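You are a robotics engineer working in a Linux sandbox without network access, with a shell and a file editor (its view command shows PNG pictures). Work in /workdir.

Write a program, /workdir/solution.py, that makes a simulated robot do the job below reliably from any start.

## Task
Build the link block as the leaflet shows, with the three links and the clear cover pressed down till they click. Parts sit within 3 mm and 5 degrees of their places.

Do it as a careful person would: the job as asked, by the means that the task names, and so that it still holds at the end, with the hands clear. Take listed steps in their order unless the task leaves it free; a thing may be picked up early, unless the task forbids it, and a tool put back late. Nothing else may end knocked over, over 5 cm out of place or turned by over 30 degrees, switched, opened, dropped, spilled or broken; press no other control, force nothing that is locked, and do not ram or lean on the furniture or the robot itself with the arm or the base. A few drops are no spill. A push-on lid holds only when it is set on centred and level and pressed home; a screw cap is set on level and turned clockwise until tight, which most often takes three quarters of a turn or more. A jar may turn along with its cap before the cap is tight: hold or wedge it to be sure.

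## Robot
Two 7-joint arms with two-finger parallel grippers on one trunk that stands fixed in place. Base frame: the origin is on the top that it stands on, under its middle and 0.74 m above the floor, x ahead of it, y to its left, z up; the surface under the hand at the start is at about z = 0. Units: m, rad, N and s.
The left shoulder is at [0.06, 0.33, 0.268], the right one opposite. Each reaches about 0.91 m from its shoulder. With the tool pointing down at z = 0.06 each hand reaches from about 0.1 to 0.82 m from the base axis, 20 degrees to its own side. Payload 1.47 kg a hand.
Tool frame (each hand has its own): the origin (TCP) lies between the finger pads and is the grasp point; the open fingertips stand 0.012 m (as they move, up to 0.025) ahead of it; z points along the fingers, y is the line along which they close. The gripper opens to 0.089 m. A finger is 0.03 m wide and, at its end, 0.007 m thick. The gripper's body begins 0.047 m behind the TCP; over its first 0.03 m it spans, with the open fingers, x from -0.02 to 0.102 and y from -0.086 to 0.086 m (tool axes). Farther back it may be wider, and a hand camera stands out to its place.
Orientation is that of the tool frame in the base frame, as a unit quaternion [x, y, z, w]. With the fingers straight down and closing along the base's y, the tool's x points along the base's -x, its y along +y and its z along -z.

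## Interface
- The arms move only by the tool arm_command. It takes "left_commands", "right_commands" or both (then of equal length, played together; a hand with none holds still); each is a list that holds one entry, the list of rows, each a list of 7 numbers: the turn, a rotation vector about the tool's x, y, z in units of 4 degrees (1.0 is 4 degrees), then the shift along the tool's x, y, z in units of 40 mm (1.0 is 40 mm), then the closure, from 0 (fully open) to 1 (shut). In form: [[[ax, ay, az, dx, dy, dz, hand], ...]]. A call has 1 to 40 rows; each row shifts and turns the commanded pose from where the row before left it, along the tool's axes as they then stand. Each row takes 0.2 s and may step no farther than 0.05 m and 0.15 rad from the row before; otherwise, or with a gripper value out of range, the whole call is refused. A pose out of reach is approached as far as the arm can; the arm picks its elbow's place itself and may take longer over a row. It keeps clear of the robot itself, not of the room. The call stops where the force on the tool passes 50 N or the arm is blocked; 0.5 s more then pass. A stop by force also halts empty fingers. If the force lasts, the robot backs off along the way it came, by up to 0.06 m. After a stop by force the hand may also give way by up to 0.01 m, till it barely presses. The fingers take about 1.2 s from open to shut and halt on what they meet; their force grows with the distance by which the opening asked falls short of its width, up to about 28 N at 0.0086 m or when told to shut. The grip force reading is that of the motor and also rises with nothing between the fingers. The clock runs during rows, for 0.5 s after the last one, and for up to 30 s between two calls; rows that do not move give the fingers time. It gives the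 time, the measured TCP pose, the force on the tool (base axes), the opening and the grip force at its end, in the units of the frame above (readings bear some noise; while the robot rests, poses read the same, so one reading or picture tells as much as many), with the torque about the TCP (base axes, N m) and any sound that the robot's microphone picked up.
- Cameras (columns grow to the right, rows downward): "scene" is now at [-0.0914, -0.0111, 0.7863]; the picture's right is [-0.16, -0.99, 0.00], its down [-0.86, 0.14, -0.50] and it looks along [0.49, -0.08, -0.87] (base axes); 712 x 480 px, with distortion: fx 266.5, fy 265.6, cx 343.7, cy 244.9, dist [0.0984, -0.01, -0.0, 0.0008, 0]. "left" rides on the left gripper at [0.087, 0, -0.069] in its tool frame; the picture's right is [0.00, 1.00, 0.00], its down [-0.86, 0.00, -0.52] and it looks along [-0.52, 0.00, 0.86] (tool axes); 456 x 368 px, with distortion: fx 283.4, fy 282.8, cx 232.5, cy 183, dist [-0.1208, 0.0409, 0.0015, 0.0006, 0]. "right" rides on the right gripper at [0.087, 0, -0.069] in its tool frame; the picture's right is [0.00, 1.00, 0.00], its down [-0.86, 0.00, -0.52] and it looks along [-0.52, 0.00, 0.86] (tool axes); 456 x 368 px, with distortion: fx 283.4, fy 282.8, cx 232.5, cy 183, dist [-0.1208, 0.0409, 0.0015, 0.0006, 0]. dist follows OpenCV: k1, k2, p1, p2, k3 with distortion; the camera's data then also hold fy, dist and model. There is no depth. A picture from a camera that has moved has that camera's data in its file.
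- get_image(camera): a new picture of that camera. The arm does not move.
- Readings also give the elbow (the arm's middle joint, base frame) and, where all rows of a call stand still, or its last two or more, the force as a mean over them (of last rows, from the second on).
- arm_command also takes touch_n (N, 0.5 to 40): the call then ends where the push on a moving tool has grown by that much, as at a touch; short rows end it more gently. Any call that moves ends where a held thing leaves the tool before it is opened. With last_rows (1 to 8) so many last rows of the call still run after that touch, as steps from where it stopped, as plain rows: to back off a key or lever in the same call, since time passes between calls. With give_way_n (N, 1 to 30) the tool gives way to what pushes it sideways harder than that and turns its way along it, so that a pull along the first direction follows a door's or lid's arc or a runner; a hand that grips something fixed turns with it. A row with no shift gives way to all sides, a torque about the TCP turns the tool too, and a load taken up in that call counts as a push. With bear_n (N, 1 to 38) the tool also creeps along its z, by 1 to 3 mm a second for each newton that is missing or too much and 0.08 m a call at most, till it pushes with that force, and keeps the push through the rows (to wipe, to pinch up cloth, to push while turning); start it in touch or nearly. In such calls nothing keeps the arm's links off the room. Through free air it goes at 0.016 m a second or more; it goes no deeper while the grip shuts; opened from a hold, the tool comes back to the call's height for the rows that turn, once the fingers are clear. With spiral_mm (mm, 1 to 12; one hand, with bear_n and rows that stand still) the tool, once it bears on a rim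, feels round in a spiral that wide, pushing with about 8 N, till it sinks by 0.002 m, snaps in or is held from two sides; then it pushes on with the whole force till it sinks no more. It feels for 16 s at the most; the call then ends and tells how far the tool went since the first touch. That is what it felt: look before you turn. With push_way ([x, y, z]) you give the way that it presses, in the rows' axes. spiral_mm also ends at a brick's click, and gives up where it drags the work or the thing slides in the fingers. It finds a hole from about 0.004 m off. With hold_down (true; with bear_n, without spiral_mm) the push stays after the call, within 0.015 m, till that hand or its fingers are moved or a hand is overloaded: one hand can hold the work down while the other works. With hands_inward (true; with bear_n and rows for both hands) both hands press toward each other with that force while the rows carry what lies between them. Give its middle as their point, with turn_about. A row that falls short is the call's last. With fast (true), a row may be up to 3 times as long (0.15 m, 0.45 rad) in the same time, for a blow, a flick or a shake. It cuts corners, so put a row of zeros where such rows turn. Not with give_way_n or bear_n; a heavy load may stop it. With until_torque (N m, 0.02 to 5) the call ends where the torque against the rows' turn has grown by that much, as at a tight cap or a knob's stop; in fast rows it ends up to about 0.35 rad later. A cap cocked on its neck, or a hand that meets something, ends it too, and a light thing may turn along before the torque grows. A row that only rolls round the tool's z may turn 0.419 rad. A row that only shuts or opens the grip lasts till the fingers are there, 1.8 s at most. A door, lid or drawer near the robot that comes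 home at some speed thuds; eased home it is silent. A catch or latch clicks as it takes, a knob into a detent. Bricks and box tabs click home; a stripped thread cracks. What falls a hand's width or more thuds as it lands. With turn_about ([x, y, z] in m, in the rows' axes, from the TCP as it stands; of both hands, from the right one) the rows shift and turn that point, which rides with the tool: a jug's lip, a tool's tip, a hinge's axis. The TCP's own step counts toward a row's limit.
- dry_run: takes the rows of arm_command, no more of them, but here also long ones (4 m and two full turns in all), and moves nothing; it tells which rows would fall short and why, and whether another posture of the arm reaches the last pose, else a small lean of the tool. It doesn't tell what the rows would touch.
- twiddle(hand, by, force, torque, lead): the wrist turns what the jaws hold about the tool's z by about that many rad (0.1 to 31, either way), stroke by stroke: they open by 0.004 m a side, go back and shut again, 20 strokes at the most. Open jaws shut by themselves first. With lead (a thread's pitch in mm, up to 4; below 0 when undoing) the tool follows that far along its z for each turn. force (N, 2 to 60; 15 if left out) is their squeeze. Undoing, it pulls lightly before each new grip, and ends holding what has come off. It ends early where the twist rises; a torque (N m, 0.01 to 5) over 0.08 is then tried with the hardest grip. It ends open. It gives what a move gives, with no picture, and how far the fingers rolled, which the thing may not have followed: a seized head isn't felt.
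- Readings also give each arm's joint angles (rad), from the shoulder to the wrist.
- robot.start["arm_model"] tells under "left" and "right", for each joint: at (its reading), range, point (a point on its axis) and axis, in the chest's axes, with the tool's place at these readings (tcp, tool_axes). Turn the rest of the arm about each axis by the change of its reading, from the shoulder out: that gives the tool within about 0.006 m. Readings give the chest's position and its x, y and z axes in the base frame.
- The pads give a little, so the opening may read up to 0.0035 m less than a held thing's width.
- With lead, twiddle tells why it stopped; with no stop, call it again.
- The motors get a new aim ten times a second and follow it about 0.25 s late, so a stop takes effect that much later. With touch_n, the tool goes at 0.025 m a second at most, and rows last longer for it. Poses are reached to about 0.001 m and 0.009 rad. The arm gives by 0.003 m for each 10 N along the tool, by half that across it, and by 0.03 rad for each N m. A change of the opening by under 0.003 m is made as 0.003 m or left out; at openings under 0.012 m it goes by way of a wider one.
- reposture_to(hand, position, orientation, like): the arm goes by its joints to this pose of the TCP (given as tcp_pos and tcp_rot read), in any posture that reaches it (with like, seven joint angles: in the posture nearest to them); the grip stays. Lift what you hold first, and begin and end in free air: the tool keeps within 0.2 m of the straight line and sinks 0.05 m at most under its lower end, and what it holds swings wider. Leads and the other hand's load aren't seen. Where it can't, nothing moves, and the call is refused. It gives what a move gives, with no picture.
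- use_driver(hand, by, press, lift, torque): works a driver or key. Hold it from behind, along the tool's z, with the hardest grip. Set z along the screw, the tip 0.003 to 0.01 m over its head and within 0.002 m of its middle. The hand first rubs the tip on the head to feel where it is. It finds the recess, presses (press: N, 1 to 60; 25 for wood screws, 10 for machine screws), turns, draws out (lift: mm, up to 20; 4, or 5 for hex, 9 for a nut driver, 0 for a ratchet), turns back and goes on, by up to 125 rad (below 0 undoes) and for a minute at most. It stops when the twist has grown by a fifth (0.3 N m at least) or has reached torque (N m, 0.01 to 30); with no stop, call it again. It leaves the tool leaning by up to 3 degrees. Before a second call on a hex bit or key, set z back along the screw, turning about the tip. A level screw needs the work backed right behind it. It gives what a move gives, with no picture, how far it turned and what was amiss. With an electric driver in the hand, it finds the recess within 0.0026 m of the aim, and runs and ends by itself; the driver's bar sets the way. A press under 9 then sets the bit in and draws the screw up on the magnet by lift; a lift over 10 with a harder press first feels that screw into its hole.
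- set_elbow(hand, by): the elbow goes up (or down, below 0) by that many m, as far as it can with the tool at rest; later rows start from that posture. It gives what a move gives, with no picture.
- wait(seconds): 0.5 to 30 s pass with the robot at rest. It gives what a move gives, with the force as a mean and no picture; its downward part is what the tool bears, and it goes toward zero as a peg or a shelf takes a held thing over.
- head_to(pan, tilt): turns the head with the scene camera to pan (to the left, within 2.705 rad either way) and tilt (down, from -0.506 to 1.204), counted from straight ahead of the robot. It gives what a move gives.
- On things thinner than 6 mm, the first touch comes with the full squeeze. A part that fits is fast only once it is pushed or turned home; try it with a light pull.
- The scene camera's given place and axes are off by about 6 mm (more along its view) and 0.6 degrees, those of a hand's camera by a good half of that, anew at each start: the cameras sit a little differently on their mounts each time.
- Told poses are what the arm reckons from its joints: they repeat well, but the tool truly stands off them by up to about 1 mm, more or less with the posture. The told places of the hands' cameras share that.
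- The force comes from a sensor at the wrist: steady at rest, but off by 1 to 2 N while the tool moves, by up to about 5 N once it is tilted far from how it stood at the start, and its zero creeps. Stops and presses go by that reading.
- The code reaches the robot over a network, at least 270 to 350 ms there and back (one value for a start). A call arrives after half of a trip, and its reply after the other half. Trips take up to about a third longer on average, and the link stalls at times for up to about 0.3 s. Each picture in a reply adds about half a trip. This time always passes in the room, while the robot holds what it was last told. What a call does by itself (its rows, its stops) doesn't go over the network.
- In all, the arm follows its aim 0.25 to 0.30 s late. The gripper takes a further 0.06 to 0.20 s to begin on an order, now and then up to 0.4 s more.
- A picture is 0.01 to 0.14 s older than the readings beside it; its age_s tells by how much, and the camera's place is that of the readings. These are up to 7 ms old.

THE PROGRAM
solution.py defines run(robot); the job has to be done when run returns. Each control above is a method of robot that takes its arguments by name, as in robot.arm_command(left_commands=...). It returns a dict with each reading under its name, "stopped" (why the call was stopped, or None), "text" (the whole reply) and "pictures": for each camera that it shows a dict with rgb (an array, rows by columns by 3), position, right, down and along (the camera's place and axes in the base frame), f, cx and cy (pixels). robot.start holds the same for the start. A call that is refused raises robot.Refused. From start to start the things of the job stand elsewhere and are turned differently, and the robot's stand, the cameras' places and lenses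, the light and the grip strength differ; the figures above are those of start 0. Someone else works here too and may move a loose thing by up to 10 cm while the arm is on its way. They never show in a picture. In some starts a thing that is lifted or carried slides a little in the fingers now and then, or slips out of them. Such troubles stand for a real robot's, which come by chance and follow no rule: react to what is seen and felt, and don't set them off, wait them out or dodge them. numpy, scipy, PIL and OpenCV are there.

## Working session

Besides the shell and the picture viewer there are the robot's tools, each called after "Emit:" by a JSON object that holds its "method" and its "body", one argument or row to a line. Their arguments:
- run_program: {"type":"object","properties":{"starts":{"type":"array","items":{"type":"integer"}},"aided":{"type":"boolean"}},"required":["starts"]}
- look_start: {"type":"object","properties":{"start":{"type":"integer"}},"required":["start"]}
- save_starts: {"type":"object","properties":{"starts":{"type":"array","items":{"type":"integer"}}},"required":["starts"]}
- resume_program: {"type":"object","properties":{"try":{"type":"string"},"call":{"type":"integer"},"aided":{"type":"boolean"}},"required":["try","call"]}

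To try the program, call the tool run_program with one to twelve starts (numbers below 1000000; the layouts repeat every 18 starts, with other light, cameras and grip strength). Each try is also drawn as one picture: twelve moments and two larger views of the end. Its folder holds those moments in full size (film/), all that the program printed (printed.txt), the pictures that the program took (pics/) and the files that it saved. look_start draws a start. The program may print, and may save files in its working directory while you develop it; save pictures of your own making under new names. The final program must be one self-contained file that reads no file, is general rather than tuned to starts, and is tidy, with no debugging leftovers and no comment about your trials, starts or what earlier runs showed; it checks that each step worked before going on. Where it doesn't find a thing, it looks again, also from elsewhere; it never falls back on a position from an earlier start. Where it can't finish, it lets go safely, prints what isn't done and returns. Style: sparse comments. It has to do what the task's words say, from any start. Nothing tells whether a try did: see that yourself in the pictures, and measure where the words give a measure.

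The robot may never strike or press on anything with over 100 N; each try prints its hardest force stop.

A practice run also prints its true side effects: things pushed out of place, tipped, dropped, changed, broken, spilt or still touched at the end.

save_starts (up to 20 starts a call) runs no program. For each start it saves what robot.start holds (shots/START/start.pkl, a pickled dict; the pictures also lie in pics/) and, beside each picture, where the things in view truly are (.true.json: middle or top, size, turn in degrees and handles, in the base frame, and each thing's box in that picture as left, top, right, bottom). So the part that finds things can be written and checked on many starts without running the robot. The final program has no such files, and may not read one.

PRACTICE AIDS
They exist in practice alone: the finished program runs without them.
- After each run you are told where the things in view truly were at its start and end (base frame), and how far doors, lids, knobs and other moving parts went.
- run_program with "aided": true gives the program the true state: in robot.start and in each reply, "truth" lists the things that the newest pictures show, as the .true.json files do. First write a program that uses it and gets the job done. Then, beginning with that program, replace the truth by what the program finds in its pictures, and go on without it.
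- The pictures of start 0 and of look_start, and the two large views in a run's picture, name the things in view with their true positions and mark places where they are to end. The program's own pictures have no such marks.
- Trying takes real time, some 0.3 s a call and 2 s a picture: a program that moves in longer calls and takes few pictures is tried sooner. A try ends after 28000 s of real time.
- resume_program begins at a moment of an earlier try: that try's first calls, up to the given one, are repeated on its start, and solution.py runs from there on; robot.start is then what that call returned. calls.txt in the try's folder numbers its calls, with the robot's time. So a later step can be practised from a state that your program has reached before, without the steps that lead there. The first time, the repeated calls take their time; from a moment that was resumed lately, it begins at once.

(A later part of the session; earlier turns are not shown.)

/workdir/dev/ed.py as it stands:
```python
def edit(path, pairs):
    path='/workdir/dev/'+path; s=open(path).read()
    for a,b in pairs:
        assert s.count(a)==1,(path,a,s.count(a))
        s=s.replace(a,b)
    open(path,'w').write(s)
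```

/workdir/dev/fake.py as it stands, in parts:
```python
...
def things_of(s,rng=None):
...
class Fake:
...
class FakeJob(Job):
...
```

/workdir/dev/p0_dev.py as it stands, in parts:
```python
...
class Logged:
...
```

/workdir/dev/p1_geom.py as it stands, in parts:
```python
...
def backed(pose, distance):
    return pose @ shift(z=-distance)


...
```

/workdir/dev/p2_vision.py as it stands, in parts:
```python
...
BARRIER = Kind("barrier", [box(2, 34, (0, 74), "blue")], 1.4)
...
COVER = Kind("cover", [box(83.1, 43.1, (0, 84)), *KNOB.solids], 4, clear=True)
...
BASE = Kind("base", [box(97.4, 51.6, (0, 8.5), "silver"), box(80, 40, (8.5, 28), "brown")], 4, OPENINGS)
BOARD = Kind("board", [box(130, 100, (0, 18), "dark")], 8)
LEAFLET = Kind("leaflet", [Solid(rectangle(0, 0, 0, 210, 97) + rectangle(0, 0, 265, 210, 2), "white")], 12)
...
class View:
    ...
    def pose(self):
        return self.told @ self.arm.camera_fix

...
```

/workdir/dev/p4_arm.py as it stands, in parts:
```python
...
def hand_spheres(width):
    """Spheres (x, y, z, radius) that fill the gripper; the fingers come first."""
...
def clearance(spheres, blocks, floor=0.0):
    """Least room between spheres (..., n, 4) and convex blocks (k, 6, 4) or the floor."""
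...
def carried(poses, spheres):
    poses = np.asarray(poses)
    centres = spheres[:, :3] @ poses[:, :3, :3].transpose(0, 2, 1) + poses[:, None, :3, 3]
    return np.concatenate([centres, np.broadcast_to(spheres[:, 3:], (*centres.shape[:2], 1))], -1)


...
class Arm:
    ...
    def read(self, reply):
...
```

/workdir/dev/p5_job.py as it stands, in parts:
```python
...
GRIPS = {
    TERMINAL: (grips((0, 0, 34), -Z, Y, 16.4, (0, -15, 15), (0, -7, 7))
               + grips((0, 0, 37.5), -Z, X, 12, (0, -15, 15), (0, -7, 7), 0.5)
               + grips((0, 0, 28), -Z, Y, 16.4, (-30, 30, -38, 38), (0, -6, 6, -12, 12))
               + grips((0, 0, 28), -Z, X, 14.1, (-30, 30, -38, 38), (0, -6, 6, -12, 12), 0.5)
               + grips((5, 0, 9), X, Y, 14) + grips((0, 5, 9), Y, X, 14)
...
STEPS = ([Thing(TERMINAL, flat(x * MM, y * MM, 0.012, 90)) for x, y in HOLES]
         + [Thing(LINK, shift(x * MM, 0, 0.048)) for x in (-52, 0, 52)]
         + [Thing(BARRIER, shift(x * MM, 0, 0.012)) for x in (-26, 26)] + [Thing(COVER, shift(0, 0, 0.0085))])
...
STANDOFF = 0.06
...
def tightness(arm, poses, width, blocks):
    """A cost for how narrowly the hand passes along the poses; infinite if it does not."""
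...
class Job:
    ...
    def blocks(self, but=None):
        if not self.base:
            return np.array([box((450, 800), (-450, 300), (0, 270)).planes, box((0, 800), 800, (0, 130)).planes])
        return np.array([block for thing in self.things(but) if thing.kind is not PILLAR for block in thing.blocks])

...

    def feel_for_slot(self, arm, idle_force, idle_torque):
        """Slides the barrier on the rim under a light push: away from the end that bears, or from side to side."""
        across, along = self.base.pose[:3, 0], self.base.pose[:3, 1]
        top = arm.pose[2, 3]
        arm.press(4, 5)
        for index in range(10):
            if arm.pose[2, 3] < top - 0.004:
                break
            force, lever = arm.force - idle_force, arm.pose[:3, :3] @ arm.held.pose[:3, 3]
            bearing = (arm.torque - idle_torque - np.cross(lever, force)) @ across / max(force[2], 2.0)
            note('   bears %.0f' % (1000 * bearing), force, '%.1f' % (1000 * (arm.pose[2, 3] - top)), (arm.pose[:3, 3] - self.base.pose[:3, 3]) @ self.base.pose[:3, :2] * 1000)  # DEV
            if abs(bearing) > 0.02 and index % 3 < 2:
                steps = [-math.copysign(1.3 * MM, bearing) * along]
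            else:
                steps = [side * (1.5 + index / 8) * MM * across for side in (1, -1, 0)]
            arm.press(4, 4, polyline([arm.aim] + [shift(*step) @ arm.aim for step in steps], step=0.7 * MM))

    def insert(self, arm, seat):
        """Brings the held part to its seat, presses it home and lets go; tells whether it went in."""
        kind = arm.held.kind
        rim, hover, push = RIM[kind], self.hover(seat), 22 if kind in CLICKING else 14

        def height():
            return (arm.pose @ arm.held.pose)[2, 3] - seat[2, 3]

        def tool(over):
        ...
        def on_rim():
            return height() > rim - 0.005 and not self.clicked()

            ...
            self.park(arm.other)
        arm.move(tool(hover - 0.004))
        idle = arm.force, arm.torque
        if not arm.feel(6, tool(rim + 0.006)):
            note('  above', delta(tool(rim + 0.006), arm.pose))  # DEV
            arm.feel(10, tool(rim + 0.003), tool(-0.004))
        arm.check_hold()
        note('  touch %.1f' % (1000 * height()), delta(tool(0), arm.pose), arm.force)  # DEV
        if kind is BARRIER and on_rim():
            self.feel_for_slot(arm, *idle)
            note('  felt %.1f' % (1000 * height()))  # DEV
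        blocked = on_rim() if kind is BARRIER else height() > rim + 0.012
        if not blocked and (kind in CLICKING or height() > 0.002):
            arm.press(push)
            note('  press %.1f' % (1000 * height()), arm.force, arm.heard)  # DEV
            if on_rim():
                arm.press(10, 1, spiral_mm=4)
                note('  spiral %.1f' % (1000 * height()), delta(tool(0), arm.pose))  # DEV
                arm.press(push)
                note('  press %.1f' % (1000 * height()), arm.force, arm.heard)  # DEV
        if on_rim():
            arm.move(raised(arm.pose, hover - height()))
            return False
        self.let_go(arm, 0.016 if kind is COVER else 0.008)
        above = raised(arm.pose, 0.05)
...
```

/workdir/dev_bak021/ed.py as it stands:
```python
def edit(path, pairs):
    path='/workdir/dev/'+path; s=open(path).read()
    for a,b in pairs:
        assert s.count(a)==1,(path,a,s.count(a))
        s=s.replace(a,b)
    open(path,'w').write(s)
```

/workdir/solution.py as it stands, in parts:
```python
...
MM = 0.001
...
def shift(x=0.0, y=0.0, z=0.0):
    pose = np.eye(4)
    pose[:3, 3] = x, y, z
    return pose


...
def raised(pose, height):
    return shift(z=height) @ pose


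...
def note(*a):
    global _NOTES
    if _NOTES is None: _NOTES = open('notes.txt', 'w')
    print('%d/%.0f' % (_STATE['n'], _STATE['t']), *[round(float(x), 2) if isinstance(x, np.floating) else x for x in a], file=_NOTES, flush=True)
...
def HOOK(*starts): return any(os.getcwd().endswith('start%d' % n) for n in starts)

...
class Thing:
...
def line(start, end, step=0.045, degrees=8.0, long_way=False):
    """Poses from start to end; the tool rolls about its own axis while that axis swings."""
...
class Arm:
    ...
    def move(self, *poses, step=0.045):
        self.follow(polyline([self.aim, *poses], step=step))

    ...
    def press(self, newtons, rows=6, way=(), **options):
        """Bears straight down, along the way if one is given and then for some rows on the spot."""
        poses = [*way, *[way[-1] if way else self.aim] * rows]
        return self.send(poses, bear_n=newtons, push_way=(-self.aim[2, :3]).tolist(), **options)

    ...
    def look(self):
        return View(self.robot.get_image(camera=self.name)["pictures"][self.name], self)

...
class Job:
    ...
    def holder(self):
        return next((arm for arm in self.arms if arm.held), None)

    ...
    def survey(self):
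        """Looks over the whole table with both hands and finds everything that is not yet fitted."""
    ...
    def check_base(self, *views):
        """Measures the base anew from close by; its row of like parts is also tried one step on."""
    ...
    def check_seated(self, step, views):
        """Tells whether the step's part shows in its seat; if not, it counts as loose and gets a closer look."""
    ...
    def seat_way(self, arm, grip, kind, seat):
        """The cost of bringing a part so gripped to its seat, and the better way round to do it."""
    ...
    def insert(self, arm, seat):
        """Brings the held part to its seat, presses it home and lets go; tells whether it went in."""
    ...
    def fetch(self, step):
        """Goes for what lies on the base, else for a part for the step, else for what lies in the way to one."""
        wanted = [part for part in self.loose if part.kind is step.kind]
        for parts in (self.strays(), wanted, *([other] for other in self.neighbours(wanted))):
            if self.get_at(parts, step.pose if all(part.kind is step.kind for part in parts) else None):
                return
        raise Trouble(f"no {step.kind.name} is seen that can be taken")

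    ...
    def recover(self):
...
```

```bash
cd /workdir; cat > /tmp/t5.py <<'E'
exec(open('/workdir/dev/mc.py').read().rsplit('if __name__',1)[0])
T=things_of(9)
f=Fake(9); j=FakeJob(Logged(f)); j.fake=f; j.used=[]; j.stale=False
j.base=[t for t in T if t.kind is BASE][0]; j.furniture=[t for t in T if t.kind in(BOARD,LEAFLET)]
cov=[t for t in T if t.kind is COVER][0]; bar=[t for t in T if t.kind is BARRIER][1]; j.loose=[bar,cov]; j.fitted=STEPS[:10]
P=builtins.print
P(bar.pose.round(2).tolist(),cov.pose.round(3).tolist())
a=j.arms[1]
for g in GRIPS[BARRIER][:20]:
    tool=bar.pose@g.pose; sp=carried([tool],hand_spheres(g.opening))[0]
    r=[clearance(sp[None,i:i+1],j.blocks(bar))[0] for i in range(len(sp))]; i=np.argmin(r)
    P(g.tag,tightness(a,[backed(tool,STANDOFF),tool],g.opening,j.blocks(bar)),'%.1f'%(1000*r[i]),hand_spheres(g.opening)[i]*1000,sp[i]*1000)
E
python /tmp/t5.py
```

```text
[[0.07, 1.0, 0.0, 0.28], [-1.0, 0.07, 0.0, -0.36], [0.0, 0.0, 1.0, 0.0], [0.0, 0.0, 0.0, 1.0]] [[0.999, -0.0, 0.035, 0.329], [0.035, 0.0, -0.999, -0.376], [0.0, 1.0, 0.0, 0.062], [0.0, 0.0, 0.0, 1.0]]
T4+ inf -3.7 [-4.5 19.  14.5  4. ] [ 280.8 -377.3   78.5    4. ]
T4+/-15 inf -3.8 [-4.5 19.  14.5  4. ] [ 279.2 -377.4   83.2    4. ]
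T4+/15 inf -3.8 [-4.5 19.  -4.5  4. ] [ 277.8 -377.5   99.2    4. ]
T4+/-30 inf -3.8 [-4.5 19.  14.5  4. ] [ 278.7 -377.4   86.9    4. ]
T4+/30 inf -3.9 [-4.5 19.  -4.5  4. ] [ 274.7 -377.7   98.8    4. ]
T4- inf -3.7 [  4.5 -19.   14.5   4. ] [ 280.8 -377.3   78.5    4. ]
T4-/-15 inf -3.8 [  4.5 -19.   -4.5   4. ] [ 277.8 -377.5   99.2    4. ]
T4-/15 inf -3.8 [  4.5 -19.   14.5   4. ] [ 279.2 -377.4   83.2    4. ]
T4-/-30 inf -3.9 [  4.5 -19.   -4.5   4. ] [ 274.7 -377.7   98.8    4. ]
T4-/30 inf -3.8 [  4.5 -19.   14.5   4. ] [ 278.7 -377.4   86.9    4. ]
T4+r inf -0.5 [ -6.   17.5 -20.6   9. ] [ 279.2 -375.9  113.6    9. ]
T4+/-15r inf -0.3 [-4.5 15.5 14.4  4. ] [ 279.  -373.9   83.3    4. ]
T4+/15r inf -0.3 [-4.5 15.5 -4.6  4. ] [ 277.6 -374.    99.3    4. ]
T4+/-30r inf -2.1 [  6.   17.5 -20.6   9. ] [ 305.2 -374.1  112.     9. ]
T4+/30r inf -2.1 [ -6.   17.5 -20.6   9. ] [ 265.3 -376.9  112.     9. ]
T4-r inf -0.5 [ -6.  -17.5 -20.6   9. ] [ 291.2 -375.   113.6    9. ]
T4-/-15r inf -0.3 [  4.5 -15.5  -4.6   4. ] [ 277.6 -374.    99.3    4. ]
T4-/15r inf -0.3 [  4.5 -15.5  14.4   4. ] [ 279.  -373.9   83.3    4. ]
T4-/-30r inf -2.1 [  6.  -17.5 -20.6   9. ] [ 265.3 -376.9  112.     9. ]
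T4-/30r inf -2.1 [ -6.  -17.5 -20.6   9. ] [ 305.2 -374.1  112.     9. ]
```

```bash
cd /workdir; cat > dev/exp4.py <<'E'


def run(robot):
    j = Job(Logged(robot))
    for arm in j.arms: arm.move(raised(arm.aim, max(0.01, 0.33 - arm.aim[2, 3])))
    STEPS[:] = STEPS[9:]
    j.survey(); step = STEPS[0]
    errors = [(0, 2.5), (0, -4), (1.6, 0), (-2.2, 0), (1.5, 3), (-1.5, -2), (0, 6)]
    if HOOK(40): errors = [(-a, -b) for a, b in errors]
    for ex, ey in errors:
        try:
            for _ in range(6):
                if j.stale: j.survey()
                if j.holder(): break
                j.fetch(step)
            arm = j.holder(); note('ERROR', ex, ey)
            place = j.seat_way(arm, arm.grip, BARRIER, step.pose)[1]
            arm.held.pose = arm.held.pose @ shift(ex * MM, ey * MM)
            ok = j.insert(arm, place); note('RESULT', ok)
            if not ok:
                arm.held.pose = arm.held.pose @ shift(-ex * MM, -ey * MM); note('AGAIN', j.insert(arm, place))
            v = arm.look(); j.check_base(v); note('SEATED', j.check_seated(step, [v]))
            j.loose.append(Thing(BARRIER, j.base.pose @ step.pose, False))
        except Trouble as e:
            note('TROUBLE', e); j.recover(); j.stale = True
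E
sh dev/build.sh; cat dev/exp4.py >> solution.py; cat dev/build.sh
```

```text
2023 ../solution.py
# usage: sh dev/build.sh [final]
cd /workdir/dev
if [ "$1" = final ]; then cat p1_geom.py p2_vision.py p3_find.py p4_arm.py p5_job.py | grep -v '# DEV' > ../solution.py
else cat p1_geom.py p0_dev.py p2_vision.py p3_find.py p4_arm.py p5_job.py > ../solution.py; fi
python -m py_compile ../solution.py && wc -l ../solution.py
```

Emit:
{"method": "run_program", "body": {
  "starts": [37,40]
}}

```text
start 37: the program ran to its end; ended at 623 s after 279 calls; force stops 0; side effects: none; picture: runs/022_start37/film.png
truly, at the start (base frame, m): link block base middle [0.242, -0.153, 0.014], turned -136.0 degrees; large fork terminal middle [0.173, 0.293, 0.025], turned -171.0 degrees; large fork terminal middle [0.212, 0.15, 0.029], turned 21.0 degrees; large fork terminal middle [0.382, 0.006, 0.025], turned -126.0 degrees; large fork terminal middle [0.214, 0.289, 0.025], turned 4.0 degrees; large fork terminal middle [0.307, 0.012, 0.025], turned 86.0 degrees; large fork terminal middle [0.393, 0.08, 0.025], turned -7.0 degrees; blue barrier middle [0.241, -0.408, 0.041], turned -93.0 degrees; blue barrier middle [0.237, -0.498, 0.041], turned -93.0 degrees; copper link middle [0.427, 0.254, 0.007], turned 28.0 degrees; copper link middle [0.336, 0.151, 0.022], turned -90.0 degrees; copper link middle [0.252, -0.001, 0.007], turned -91.0 degrees; clear cover middle [0.356, -0.492, 0.062], turned 78.0 degrees; link block leaflet middle [0.55, -0.137, 0.133], turned -92.0 degrees; black parts board middle [0.28, 0.15, 0.009], turned -90.0 degrees; black parts board middle [0.291, -0.457, 0.009], turned -93.0 degrees
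truly, at the end (base frame, m): link block base middle [0.242, -0.152, 0.014], turned -136.0 degrees; large fork terminal middle [0.173, 0.293, 0.025], turned -171.0 degrees; large fork terminal middle [0.212, 0.15, 0.029], turned 21.0 degrees; large fork terminal middle [0.382, 0.006, 0.025], turned -126.0 degrees; large fork terminal middle [0.214, 0.289, 0.025], turned 4.0 degrees; large fork terminal middle [0.307, 0.012, 0.025], turned 86.0 degrees; large fork terminal middle [0.393, 0.08, 0.025], turned -7.0 degrees; blue barrier middle [0.241, -0.408, 0.041], turned -93.0 degrees; blue barrier middle [0.261, -0.134, 0.049], turned -136.0 degrees; copper link middle [0.427, 0.254, 0.007], turned 28.0 degrees; copper link middle [0.336, 0.151, 0.022], turned -90.0 degrees; copper link middle [0.252, -0.001, 0.007], turned -91.0 degrees; clear cover middle [0.355, -0.492, 0.062], turned 78.0 degrees; link block leaflet middle [0.55, -0.137, 0.133], turned -92.0 degrees; black parts board middle [0.28, 0.15, 0.009], turned -90.0 degrees; black parts board middle [0.29, -0.456, 0.009], turned -93.0 degrees

start 40: the program ran to its end; ended at 467 s after 224 calls; force stops 0; side effects: none; picture: runs/022_start40/film.png
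truly, at the start (base frame, m): link block base middle [0.369, 0.011, 0.014], turned -66.0 degrees; large fork terminal middle [0.262, 0.375, 0.029], turned 20.0 degrees; large fork terminal middle [0.262, 0.3, 0.029], turned 21.0 degrees; large fork terminal middle [0.443, 0.327, 0.025], turned 14.0 degrees; large fork terminal middle [0.219, 0.272, 0.025], turned -79.0 degrees; large fork terminal middle [0.217, 0.235, 0.025], turned -132.0 degrees; large fork terminal middle [0.34, 0.161, 0.025], turned -109.0 degrees; blue barrier middle [0.322, -0.245, 0.041], turned -94.0 degrees; blue barrier middle [0.316, -0.335, 0.041], turned -94.0 degrees; copper link middle [0.408, 0.457, 0.007], turned -84.0 degrees; copper link middle [0.27, 0.48, 0.007], turned 112.0 degrees; copper link middle [0.386, 0.225, 0.022], turned -90.0 degrees; clear cover middle [0.457, -0.389, 0.062], turned -25.0 degrees; black parts board middle [0.33, 0.3, 0.009], turned -90.0 degrees; link block leaflet middle [0.596, -0.022, 0.133], turned -91.0 degrees; black parts board middle [0.371, -0.295, 0.009], turned -94.0 degrees
truly, at the end (base frame, m): link block base middle [0.369, 0.011, 0.014], turned -66.0 degrees; large fork terminal middle [0.262, 0.375, 0.029], turned 20.0 degrees; large fork terminal middle [0.262, 0.3, 0.029], turned 21.0 degrees; large fork terminal middle [0.443, 0.327, 0.025], turned 14.0 degrees; large fork terminal middle [0.219, 0.272, 0.025], turned -79.0 degrees; large fork terminal middle [0.217, 0.235, 0.025], turned -132.0 degrees; large fork terminal middle [0.34, 0.161, 0.025], turned -109.0 degrees; blue barrier middle [0.358, 0.035, 0.049], turned -66.0 degrees; blue barrier middle [0.315, -0.335, 0.041], turned -94.0 degrees; copper link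 middle [0.408, 0.457, 0.007], turned -84.0 degrees; copper link middle [0.27, 0.48, 0.007], turned 112.0 degrees; copper link middle [0.386, 0.225, 0.022], turned -90.0 degrees; clear cover middle [0.457, -0.389, 0.062], turned -25.0 degrees; link block leaflet middle [0.596, -0.022, 0.133], turned -91.0 degrees; black parts board middle [0.33, 0.3, 0.009], turned -90.0 degrees; black parts board middle [0.37, -0.295, 0.009], turned -94.0 degrees
```

```bash
cd /workdir; for r in 37 40; do grep -vE " base | part |above|survey|calib|label| grip " runs/022_start$r/notes.txt | cut -c1-130; done
```

```text
38/89 take barrier right T4+ [ 237. -496.   41.]
47/124 ERROR 0 2.5
54/138   touch 20.9 (1.2 0.8 20.9|0.0 -0.0 0.0) [-0.1 -0.2  0.6]
55/140    bears 69 [-0.3  1.3  2.7] -0.1 [-26.5   2.6]
56/142    bears 55 [-0.4  0.2  5. ] -0.1 [-27.    1.3]
57/144   felt 14.9
58/145 RESULT False
63/153   load (0.2 -0.1 4.5|-0.0 -0.3 -0.0) 1.55 0
68/166   touch 15.8 (1.5 0.0 15.8|0.1 -0.3 0.1) [-0.4 -1.  -0.2]
69/168   felt 8.9
70/170   press -0.2 [-0.6 -1.6 12.2] 
73/175 AGAIN True
74/175   seated (-1.1 -0.1 6.3|0.0 0.0 0.0) 1.38
80/189   examined barrier 3 1.63 ('(0.2 -0.7 0.4|-1.4 1.3 0.1)', [261.0, -133.0, 49.0], [0.03, 0.0, 1.0])
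80/189 SEATED True
80/189 take barrier right T4+ [ 260. -133.   49.]
87/203 ERROR 0 -4
92/210   touch 15.8 (0.3 0.6 15.8|0.0 -0.3 -0.1) [-0.2 -0.4  0.8]
93/212    bears 7 [0.2 0.1 3.1] 0.2 [-26.5   4. ]
94/216    bears 41 [-1.   0.1  3.1] 0.1 [-26.4   4.1]
95/218    bears 21 [ 0.7 -0.9  3.2] -0.1 [-26.2   2.8]
96/222    bears 46 [-0.3  0.1  3.6] 0.0 [-26.2   2.7]
97/224    bears 19 [ 0.3 -0.3  3.6] -0.1 [-26.1   2.1]
98/228    bears 20 [-0.2 -0.4  5.7] -0.2 [-26.1   1.2]
99/233    bears 30 [-0.7 -0.4  5.6] -0.3 [-26.2   1.5]
100/235    bears 17 [ 1.1 -1.5  5.3] -0.5 [-26.1   0.4]
101/240    bears 45 [-0.9  1.   4.8] -0.3 [-26.7   0.4]
102/244    bears 27 [-0.3  0.2  3.5] -0.3 [-26.8   0.6]
103/247   felt 11.5
104/248 RESULT False
108/254   load (2.0 0.0 -1.0|-0.0 0.7 0.0) 1.65 0
112/266   touch 0.7 (0.2 0.5 0.7|0.2 -0.0 -0.0) [-0.4 -0.8  1.4]
114/268 AGAIN True
115/268   seated (0.3 -0.0 1.3|0.0 0.0 0.0) 1.35
115/268 SEATED True
115/268 take barrier right T4+ [ 260. -133.   49.]
122/278 ERROR 1.6 0
127/285   touch 15.3 (0.4 0.6 15.3|0.0 0.1 0.0) [-0.3 -1.2  0.3]
128/287   felt 8.7
129/289   press -0.3 [-2.5 -3.2 12.7] 
132/294 RESULT True
133/294   seated (-0.7 0.1 7.0|0.0 0.0 0.0) 1.27
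139/314   examined barrier 3 1.63 ('(0.1 0.1 0.4|-1.2 1.1 0.1)', [261.0, -133.0, 49.0], [0.03, 0.0, 1.0])
139/314 SEATED True
139/314 take barrier right T4+ [ 260. -133.   49.]
146/327 ERROR -2.2 0
151/334   touch 15.5 (0.6 0.2 15.5|-0.0 -0.1 -0.1) [-0.5 -1.1  0.9]
152/336    bears 23 [-0.5 -0.2  3.3] 0.0 [-24.2   0.4]
153/338    bears 6 [ 0.3 -0.4  3.2] -0.2 [-24.2  -1.2]
154/342    bears 30 [-0.5 -0.1  3.4] -0.2 [-23.7  -1.1]
155/346    bears 33 [-0.5  0.   3.3] -0.3 [-23.9  -1. ]
156/348    bears 23 [-0.4 -0.1  3.5] -0.1 [-23.6  -2.2]
157/350    bears 5 [ 0.  -1.   3.4] 0.0 [-23.5  -3.1]
158/355    bears 29 [-0.7 -0.4  3.2] 0.0 [-23.7  -3.6]
159/357    bears 36 [-0.8 -0.2  3.4] 0.0 [-23.7  -4. ]
160/359    bears 24 [-0.4 -0.3  3.4] 0.1 [-23.9  -5.6]
161/364    bears 40 [-0.9 -0.3  3.7] 0.0 [-24.   -6.1]
162/366   felt 15.3
163/367 RESULT False
168/375   load (0.8 0.0 -2.0|0.0 0.2 -0.0) 1.63 0
173/388   touch 1.7 (0.9 0.4 1.7|0.4 0.3 -0.1) [-0.3 -1.4  0.9]
175/391 AGAIN True
176/391   seated (-0.6 0.2 5.1|0.0 0.0 0.0) 1.33
182/411   examined barrier 3 1.58 ('(1.4 0.8 0.0|0.0 0.0 0.1)', [261.0, -133.0, 49.0], [0.0, 0.0, 1.0])
182/411 SEATED True
182/411 take barrier right T4+ [ 260. -133.   49.]
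189/425 ERROR 1.5 3
194/431   touch 18.6 (0.5 -0.0 18.6|0.0 0.2 -0.3) [-0.3 -1.1  0.2]
195/433    bears -1 [0.2 0.5 2.7] -0.1 [-27.5  -3.1]
196/437    bears -36 [-0.4  0.6  3.2] -0.2 [-27.6  -3.2]
197/439    bears -29 [-0.3  0.2  3.6] -0.2 [-27.8  -2.1]
198/443    bears -23 [-0.3 -0.5  5.8] -0.4 [-28.2  -1.8]
199/445    bears -9 [0.1 0.8 3.2] -0.2 [-27.3  -1.1]
200/450   felt 6.2
201/452   press 2.7 [-2.2 -2.6 12.3] 
204/456 RESULT True
205/456   seated (-0.8 0.1 7.9|0.0 0.0 0.0) 1.29
211/476   examined barrier 3 1.55 ('(1.5 1.8 0.0|0.0 0.0 0.0)', [261.0, -132.0, 49.0], [0.0, 0.0, 1.0])
211/476 SEATED True
211/476 take barrier right T4+ [ 260. -133.   49.]
218/490 ERROR -1.5 -2
223/497   touch 15.9 (0.9 -0.2 15.9|-0.1 -0.0 -0.1) [ 0.5 -0.7  1.7]
224/499    bears 27 [-0.2  1.   2.9] 0.0 [-24.5   1.5]
225/501    bears 13 [ 0.2 -0.3  3.2] -0.2 [-24.8   0.5]
226/505    bears 27 [-0.3  0.7  3.5] -0.2 [-25.    0.4]
227/509    bears 26 [-0.7  0.1  5.4] -0.5 [-24.8   0.3]
228/511   felt 11.4
229/512 RESULT False
234/520   load (0.8 0.1 -0.8|0.0 0.3 0.0) 1.64 0
238/531   touch 0.8 (0.5 0.3 0.8|-0.2 -0.2 -0.0) [-0.3 -1.1  0.7]
240/534 AGAIN True
241/534   seated (-0.8 0.3 5.8|0.0 0.0 0.0) 1.31
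248/554   examined barrier 3 1.61 ('(0.7 -0.0 0.8|-1.3 0.8 0.1)', [261.0, -133.0, 50.0], [0.03, 0.01, 1.0])
248/554 SEATED True
248/554 take barrier right T4+ [ 260. -134.   49.]
255/568 ERROR 0 6
260/575   touch 15.8 (0.6 0.4 15.8|-0.0 -0.1 -0.0) [-0.2 -1.2  1.7]
261/577    bears -29 [ 0.1 -0.5  3.2] -0.1 [-26.3  -6.2]
262/579    bears -20 [-0.3  0.4  3.7] -0.2 [-26.4  -5. ]
263/581    bears -25 [-0.8  0.6  3.2] -0.3 [-26.2  -4.1]
264/585    bears -54 [0.2 0.3 2.8] -0.3 [-26.2  -3.6]
265/587    bears -63 [-0.3  0.5  3.2] -0.4 [-25.9  -2.7]
266/589    bears -40 [-0.5  1.   3.2] -0.4 [-26.1  -1.6]
267/594    bears -74 [ 1.5 -0.4  3.5] -0.4 [-26.2  -1.4]
268/596   felt 9.7
269/598   press -0.3 [-1.6 -1.6 12.1] 
272/603 RESULT True
273/603   seated (-0.7 0.1 4.0|0.0 0.0 0.0) 1.36
279/622   examined barrier 3 1.53 ('(1.1 1.2 0.0|0.0 0.0 0.1)', [261.0, -132.0, 49.0], [0.0, 0.0, 1.0])
279/622 SEATED True
37/95 take barrier right T4- [ 322. -244.   41.]
45/128 ERROR 0 -2.5
50/137   touch 15.3 (0.6 0.8 15.3|-0.5 0.4 -0.0) [ 0.1 -0.1  0.3]
51/139    bears -54 [ 0.1 -0.3  4.1] -0.1 [-25.6  -1.1]
52/141    bears -55 [-0.2 -0.5  4.8] -0.2 [-25.8  -0.8]
53/143   felt 11.2
54/144 RESULT False
58/149   load (-0.7 0.0 -1.2|-0.0 -0.7 -0.0) 1.59 0
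62/159   touch 0.9 (0.1 1.1 0.9|-0.2 0.2 -0.2) [ 0.  -0.7  1.3]
64/162 AGAIN True
65/162   seated (-0.2 0.0 0.0|0.0 0.0 0.0) 1.51
65/162 SEATED True
65/162 take barrier right T4+ [358.  34.  49.]
72/172 ERROR 0 4
77/179   touch 15.8 (0.7 0.2 15.8|-0.3 0.4 0.1) [0.2 0.9 0.2]
78/180    bears -39 [-0.6  0.5  3.7] -0.5 [-26.1  -2.8]
79/182    bears -60 [-0.5  0.2  2.7] -0.4 [-26.1  -2.1]
80/184    bears -26 [-1.2  0.2  2.9] -0.6 [-25.7  -0.5]
81/188   felt 6.5
82/190   press -0.1 [-2.9 -2.  14.1] 
85/195 RESULT True
86/195   seated (0.1 -0.2 0.6|0.0 0.0 0.0) 1.46
86/195 SEATED True
86/195 take barrier right T4+ [358.  34.  49.]
93/205 ERROR -1.6 0
98/212   touch 16.2 (0.7 0.4 16.2|-0.1 0.1 -0.2) [0.1 0.  1. ]
99/213    bears 23 [-0.6 -0.6  3.3] -0.1 [-24.6   1.1]
100/215    bears -8 [0.9 0.  3.3] 0.0 [-24.8   0.2]
101/219    bears 14 [-0.1  0.   3.5] 0.0 [-24.7  -0.2]
102/223    bears 16 [-0.7 -0.6  5.4] 0.0 [-24.8  -0.3]
103/227    bears 12 [-0.1 -0.1  3.7] -0.3 [-24.7  -0.6]
104/231    bears -1 [-0.5  0.   5.6] -0.4 [-25.1  -0.4]
105/236    bears 1 [ 0.1 -0.3  3.9] -0.4 [-24.8  -0.4]
106/241    bears 9 [-0.1  0.7  3.2] -0.4 [-24.2  -0.7]
107/245    bears 38 [-0.6 -0.1  3.4] -0.5 [-24.5  -0.6]
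108/250    bears 21 [-1.2 -0.4  5.7] -0.5 [-24.4  -0.6]
109/252   felt 15.7
110/254 RESULT False
115/259   load (0.4 0.1 -1.4|-0.0 0.2 -0.0) 1.58 0
119/268   touch 1.4 (0.2 1.0 1.4|0.2 0.3 0.3) [-0.1 -1.2  0.4]
121/272 AGAIN True
122/272   seated (0.1 0.1 1.1|0.0 0.0 0.0) 1.39
122/272 SEATED True
122/272 take barrier right T4+ [358.  34.  49.]
129/283 ERROR 2.2 0
134/290   touch 15.4 (1.1 -0.0 15.4|-0.1 0.2 -0.4) [ 0.5 -0.7 -0.3]
135/292   felt 10.7
136/294   press -0.1 [-4.4 -5.4 14.2] 
139/298 RESULT True
140/298   seated (-0.6 0.2 9.2|0.0 0.0 0.0) 1.33
146/315   examined barrier 3 1.57 ('(0.4 -0.2 0.0|-1.9 -0.8 -0.2)', [358.0, 35.0, 49.0], [0.04, -0.0, 1.0])
146/315 SEATED True
146/315 take barrier right T4+ [358.  34.  49.]
153/328 ERROR -1.5 -3
158/335   touch 16.1 (0.1 0.1 16.1|-0.3 -0.0 -0.1) [-0.1 -0.9  0.7]
159/337    bears 27 [-0.9 -0.2  3.8] -0.1 [-24.6   3.5]
160/339    bears -15 [0.5 0.4 3.3] -0.1 [-24.4   3. ]
161/343    bears -12 [ 0.7 -0.1  3.3] -0.1 [-25.1   2.7]
162/347    bears -25 [0.7 0.3 3.3] -0.2 [-25.2   2.6]
163/349    bears 27 [-1.5 -0.3  4. ] -0.3 [-24.6   3.1]
164/351    bears -22 [0.7 0.3 3.2] -0.3 [-24.5   2.9]
165/356    bears 30 [-1.3 -1.2  5.8] -0.2 [-25.5   2.3]
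166/358    bears 38 [0.5 0.  3.3] -0.3 [-25.3   1.8]
167/360    bears 30 [1.1 0.3 4. ] -0.6 [-25.2   1. ]
168/365   felt 8.5
169/367   press -0.5 [-4.2 -2.6 13.6] 
172/371 RESULT True
173/371   seated (0.0 -0.1 -0.1|0.0 0.0 0.0) 1.44
173/371 SEATED True
173/371 take barrier right T4+ [358.  34.  49.]
180/381 ERROR 1.5 2
185/388   touch 16.0 (0.5 0.1 16.0|0.0 -0.0 -0.5) [-0.1 -0.3  0.3]
186/389    bears -21 [-0.8 -1.1  4.6] -0.2 [-27.6  -1.3]
187/391   felt 9.8
188/394   press -0.2 [-3.1 -3.3 13. ] 
191/398 RESULT True
192/398   seated (-0.7 0.1 7.4|0.0 0.0 0.0) 1.33
198/415   examined barrier 3 1.59 ('(-0.2 0.0 0.2|-1.7 -0.5 -0.3)', [358.0, 35.0, 49.0], [0.03, -0.0, 1.0])
198/415 SEATED True
198/415 take barrier right T4+ [358.  34.  49.]
205/428 ERROR 0 -6
210/435   touch 15.8 (-0.1 0.0 15.8|0.4 -0.1 -0.0) [-0.4 -0.7  1.3]
211/437    bears 30 [-0.9 -0.6  4.6] -0.1 [-25.9   5.6]
212/439    bears 32 [-0.1 -0.4  3.9] -0.1 [-25.4   5. ]
213/441    bears 30 [-0.2 -1.   6. ] -0.2 [-25.7   3.9]
214/445    bears 36 [-0.5  0.1  4. ] -0.2 [-25.9   3.9]
215/447    bears 28 [0.1 0.2 4.9] -0.4 [-25.6   2.8]
216/449    bears 36 [-0.1  0.2  5. ] -0.6 [-25.5   1.8]
217/453    bears 29 [-0.6  0.4  3.8] -0.5 [-25.9   1.7]
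218/455    bears 21 [0.8 0.9 3.3] -0.6 [-25.6   0.5]
219/457    bears 35 [-0.4 -0.9  6. ] -0.5 [-26.1  -0.3]
220/462   felt 0.3
223/466 RESULT True
224/466   seated (0.1 -0.2 0.7|0.0 0.0 0.0) 1.39
224/466 SEATED True
```

```bash
cd /workdir; cat > /tmp/e3.py <<'E'
import sys; sys.path.insert(0,'/workdir/dev')
from ed import edit
s=open('/workdir/dev/p5_job.py').read()
a=s.index('    def feel_for_slot'); b=s.index('    def insert(')
s=s[:a]+'''    def feel_for_slot(self, arm, idle_force, idle_torque):
        """Slides the barrier on the rim under a light push, from side to side and away from the end that bears;
        tells whether it sank."""
        across, along = self.base.pose[:3, 0], self.base.pose[:3, 1]
        top = arm.pose[2, 3]
        arm.press(4, 5)
        for sideways in (2.4, -4.8, 2.4, 0, 0, 0) * 2 + (3, -6, 3):
            if arm.pose[2, 3] < top - 0.003:
                break
            force, lever = arm.force - idle_force, arm.pose[:3, :3] @ arm.held.pose[:3, 3]
            bearing = (arm.torque - idle_torque - np.cross(lever, force)) @ across
            note('   bears %.0f' % (1000 * bearing / max(2, force[2])), force, '%.1f' % (1000 * (arm.pose[2, 3] - top)), (arm.pose[:3, 3] - self.base.pose[:3, 3]) @ self.base.pose[:3, :2] * 1000)  # DEV
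            step = sideways * across if sideways else -math.copysign(1.3, bearing) * along
            arm.press(4, 4, line(arm.aim, shift(*step * MM) @ arm.aim, 0.6 * MM))
        return arm.pose[2, 3] < top - 0.003

'''+s[b:]
open('/workdir/dev/p5_job.py','w').write(s)
edit('p5_job.py',[
('''        if kind is BARRIER and on_rim():
            self.feel_for_slot(arm, *idle)
            note('  felt %.1f' % (1000 * height()))  # DEV
        blocked = on_rim() if kind is BARRIER else height() > rim + 0.012
''','''        blocked = height() > rim + 0.012 or kind is BARRIER and on_rim() and not self.feel_for_slot(arm, *idle)
'''),
('''            if on_rim():
                arm.press(10, 1''','''            if on_rim() and kind is not BARRIER:
                arm.press(10, 1'''),
])
E
python /tmp/e3.py; sh dev/build.sh; sed -i 's/HOOK(40)/HOOK(43)/' dev/exp4.py; cat dev/exp4.py >> solution.py
```

```text
2019 ../solution.py
```

Emit:
{"method": "run_program", "body": {
  "starts": [42,43]
}}

```text
start 42: the program ran to its end; ended at 595 s after 274 calls; force stops 0; side effects: none; picture: runs/023_start42/film.png
truly, at the start (base frame, m): link block base middle [0.236, 0.032, 0.014], turned 28.0 degrees; large fork terminal middle [0.168, 0.191, 0.025], turned 90.0 degrees; large fork terminal middle [0.266, 0.375, 0.029], turned -167.0 degrees; large fork terminal middle [0.271, 0.156, 0.025], turned -15.0 degrees; large fork terminal middle [0.166, 0.269, 0.025], turned 167.0 degrees; blue barrier middle [0.238, -0.257, 0.041], turned -86.0 degrees; blue barrier middle [0.244, -0.346, 0.041], turned -86.0 degrees; copper link middle [0.336, 0.376, 0.022], turned -90.0 degrees; copper link middle [0.336, 0.301, 0.022], turned -90.0 degrees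; copper link middle [0.404, 0.213, 0.007], turned 170.0 degrees; clear cover middle [0.385, -0.347, 0.062], turned -156.0 degrees; link block leaflet middle [0.548, -0.006, 0.133], turned -88.0 degrees; black parts board middle [0.28, 0.3, 0.009], turned -90.0 degrees
truly, at the end (base frame, m): link block base middle [0.236, 0.032, 0.014], turned 28.0 degrees; large fork terminal middle [0.168, 0.191, 0.025], turned 90.0 degrees; large fork terminal middle [0.271, 0.156, 0.025], turned -15.0 degrees; large fork terminal middle [0.166, 0.269, 0.025], turned 167.0 degrees; blue barrier middle [0.214, 0.02, 0.049], turned -152.0 degrees; blue barrier middle [0.244, -0.347, 0.041], turned -86.0 degrees; copper link middle [0.336, 0.376, 0.022], turned -90.0 degrees; copper link middle [0.336, 0.301, 0.022], turned -90.0 degrees; copper link middle [0.404, 0.213, 0.007], turned 170.0 degrees; clear cover middle [0.385, -0.347, 0.062], turned -156.0 degrees; duster middle [0.271, -0.534, 0.017], its own corners [[0.335, -0.604, 0.001], [0.371, -0.527, 0.009], [0.181, -0.489, 0.001], [0.21, -0.626, 0.001]], 27% lying open; link block leaflet middle [0.548, -0.006, 0.133], turned -88.0 degrees; black parts board middle [0.28, 0.3, 0.009], turned -90.0 degrees; black parts board middle [0.293, -0.299, 0.009], turned -86.0 degrees

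start 43: the program ran to its end; ended at 492 s after 215 calls; force stops 0; side effects: none; picture: runs/023_start43/film.png
truly, at the start (base frame, m): link block base middle [0.35, -0.004, 0.014], turned 20.0 degrees; large fork terminal middle [0.219, 0.174, 0.025], turned 137.0 degrees; large fork terminal middle [0.262, 0.25, 0.029], turned 21.0 degrees; large fork terminal middle [0.238, 0.108, 0.025], turned 178.0 degrees; large fork terminal middle [0.375, 0.108, 0.025], turned -48.0 degrees; large fork terminal middle [0.424, 0.389, 0.025], turned -57.0 degrees; large fork terminal middle [0.316, 0.175, 0.029], turned -132.0 degrees; blue barrier middle [0.286, -0.297, 0.041], turned -91.0 degrees; blue barrier middle [0.285, -0.387, 0.041], turned -91.0 degrees; copper link middle [0.386, 0.325, 0.022], turned -90.0 degrees; copper link middle [0.461, 0.147, 0.007], turned -5.0 degrees; copper link middle [0.206, 0.236, 0.007], turned 11.0 degrees; clear cover middle [0.405, -0.223, 0.062], turned -108.0 degrees; black parts board middle [0.33, 0.25, 0.009], turned -90.0 degrees; link block leaflet middle [0.619, -0.088, 0.133], turned -89.0 degrees; black parts board middle [0.337, -0.344, 0.009], turned -91.0 degrees
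truly, at the end (base frame, m): link block base middle [0.35, -0.004, 0.014], turned 20.0 degrees; large fork terminal middle [0.219, 0.174, 0.025], turned 137.0 degrees; large fork terminal middle [0.262, 0.25, 0.029], turned 21.0 degrees; large fork terminal middle [0.238, 0.108, 0.025], turned 178.0 degrees; large fork terminal middle [0.375, 0.108, 0.025], turned -48.0 degrees; large fork terminal middle [0.424, 0.389, 0.025], turned -57.0 degrees; large fork terminal middle [0.316, 0.175, 0.029], turned -132.0 degrees; blue barrier middle [0.327, -0.013, 0.049], turned 20.0 degrees; blue barrier middle [0.285, -0.387, 0.041], turned -90.0 degrees; copper link middle [0.386, 0.325, 0.022], turned -90.0 degrees; copper link middle [0.461, 0.147, 0.007], turned -5.0 degrees; copper link middle [0.206, 0.236, 0.007], turned 11.0 degrees; clear cover middle [0.405, -0.222, 0.062], turned -108.0 degrees; link block leaflet middle [0.619, -0.088, 0.133], turned -89.0 degrees; black parts board middle [0.33, 0.25, 0.009], turned -90.0 degrees; black parts board middle [0.337, -0.344, 0.009], turned -90.0 degrees
```

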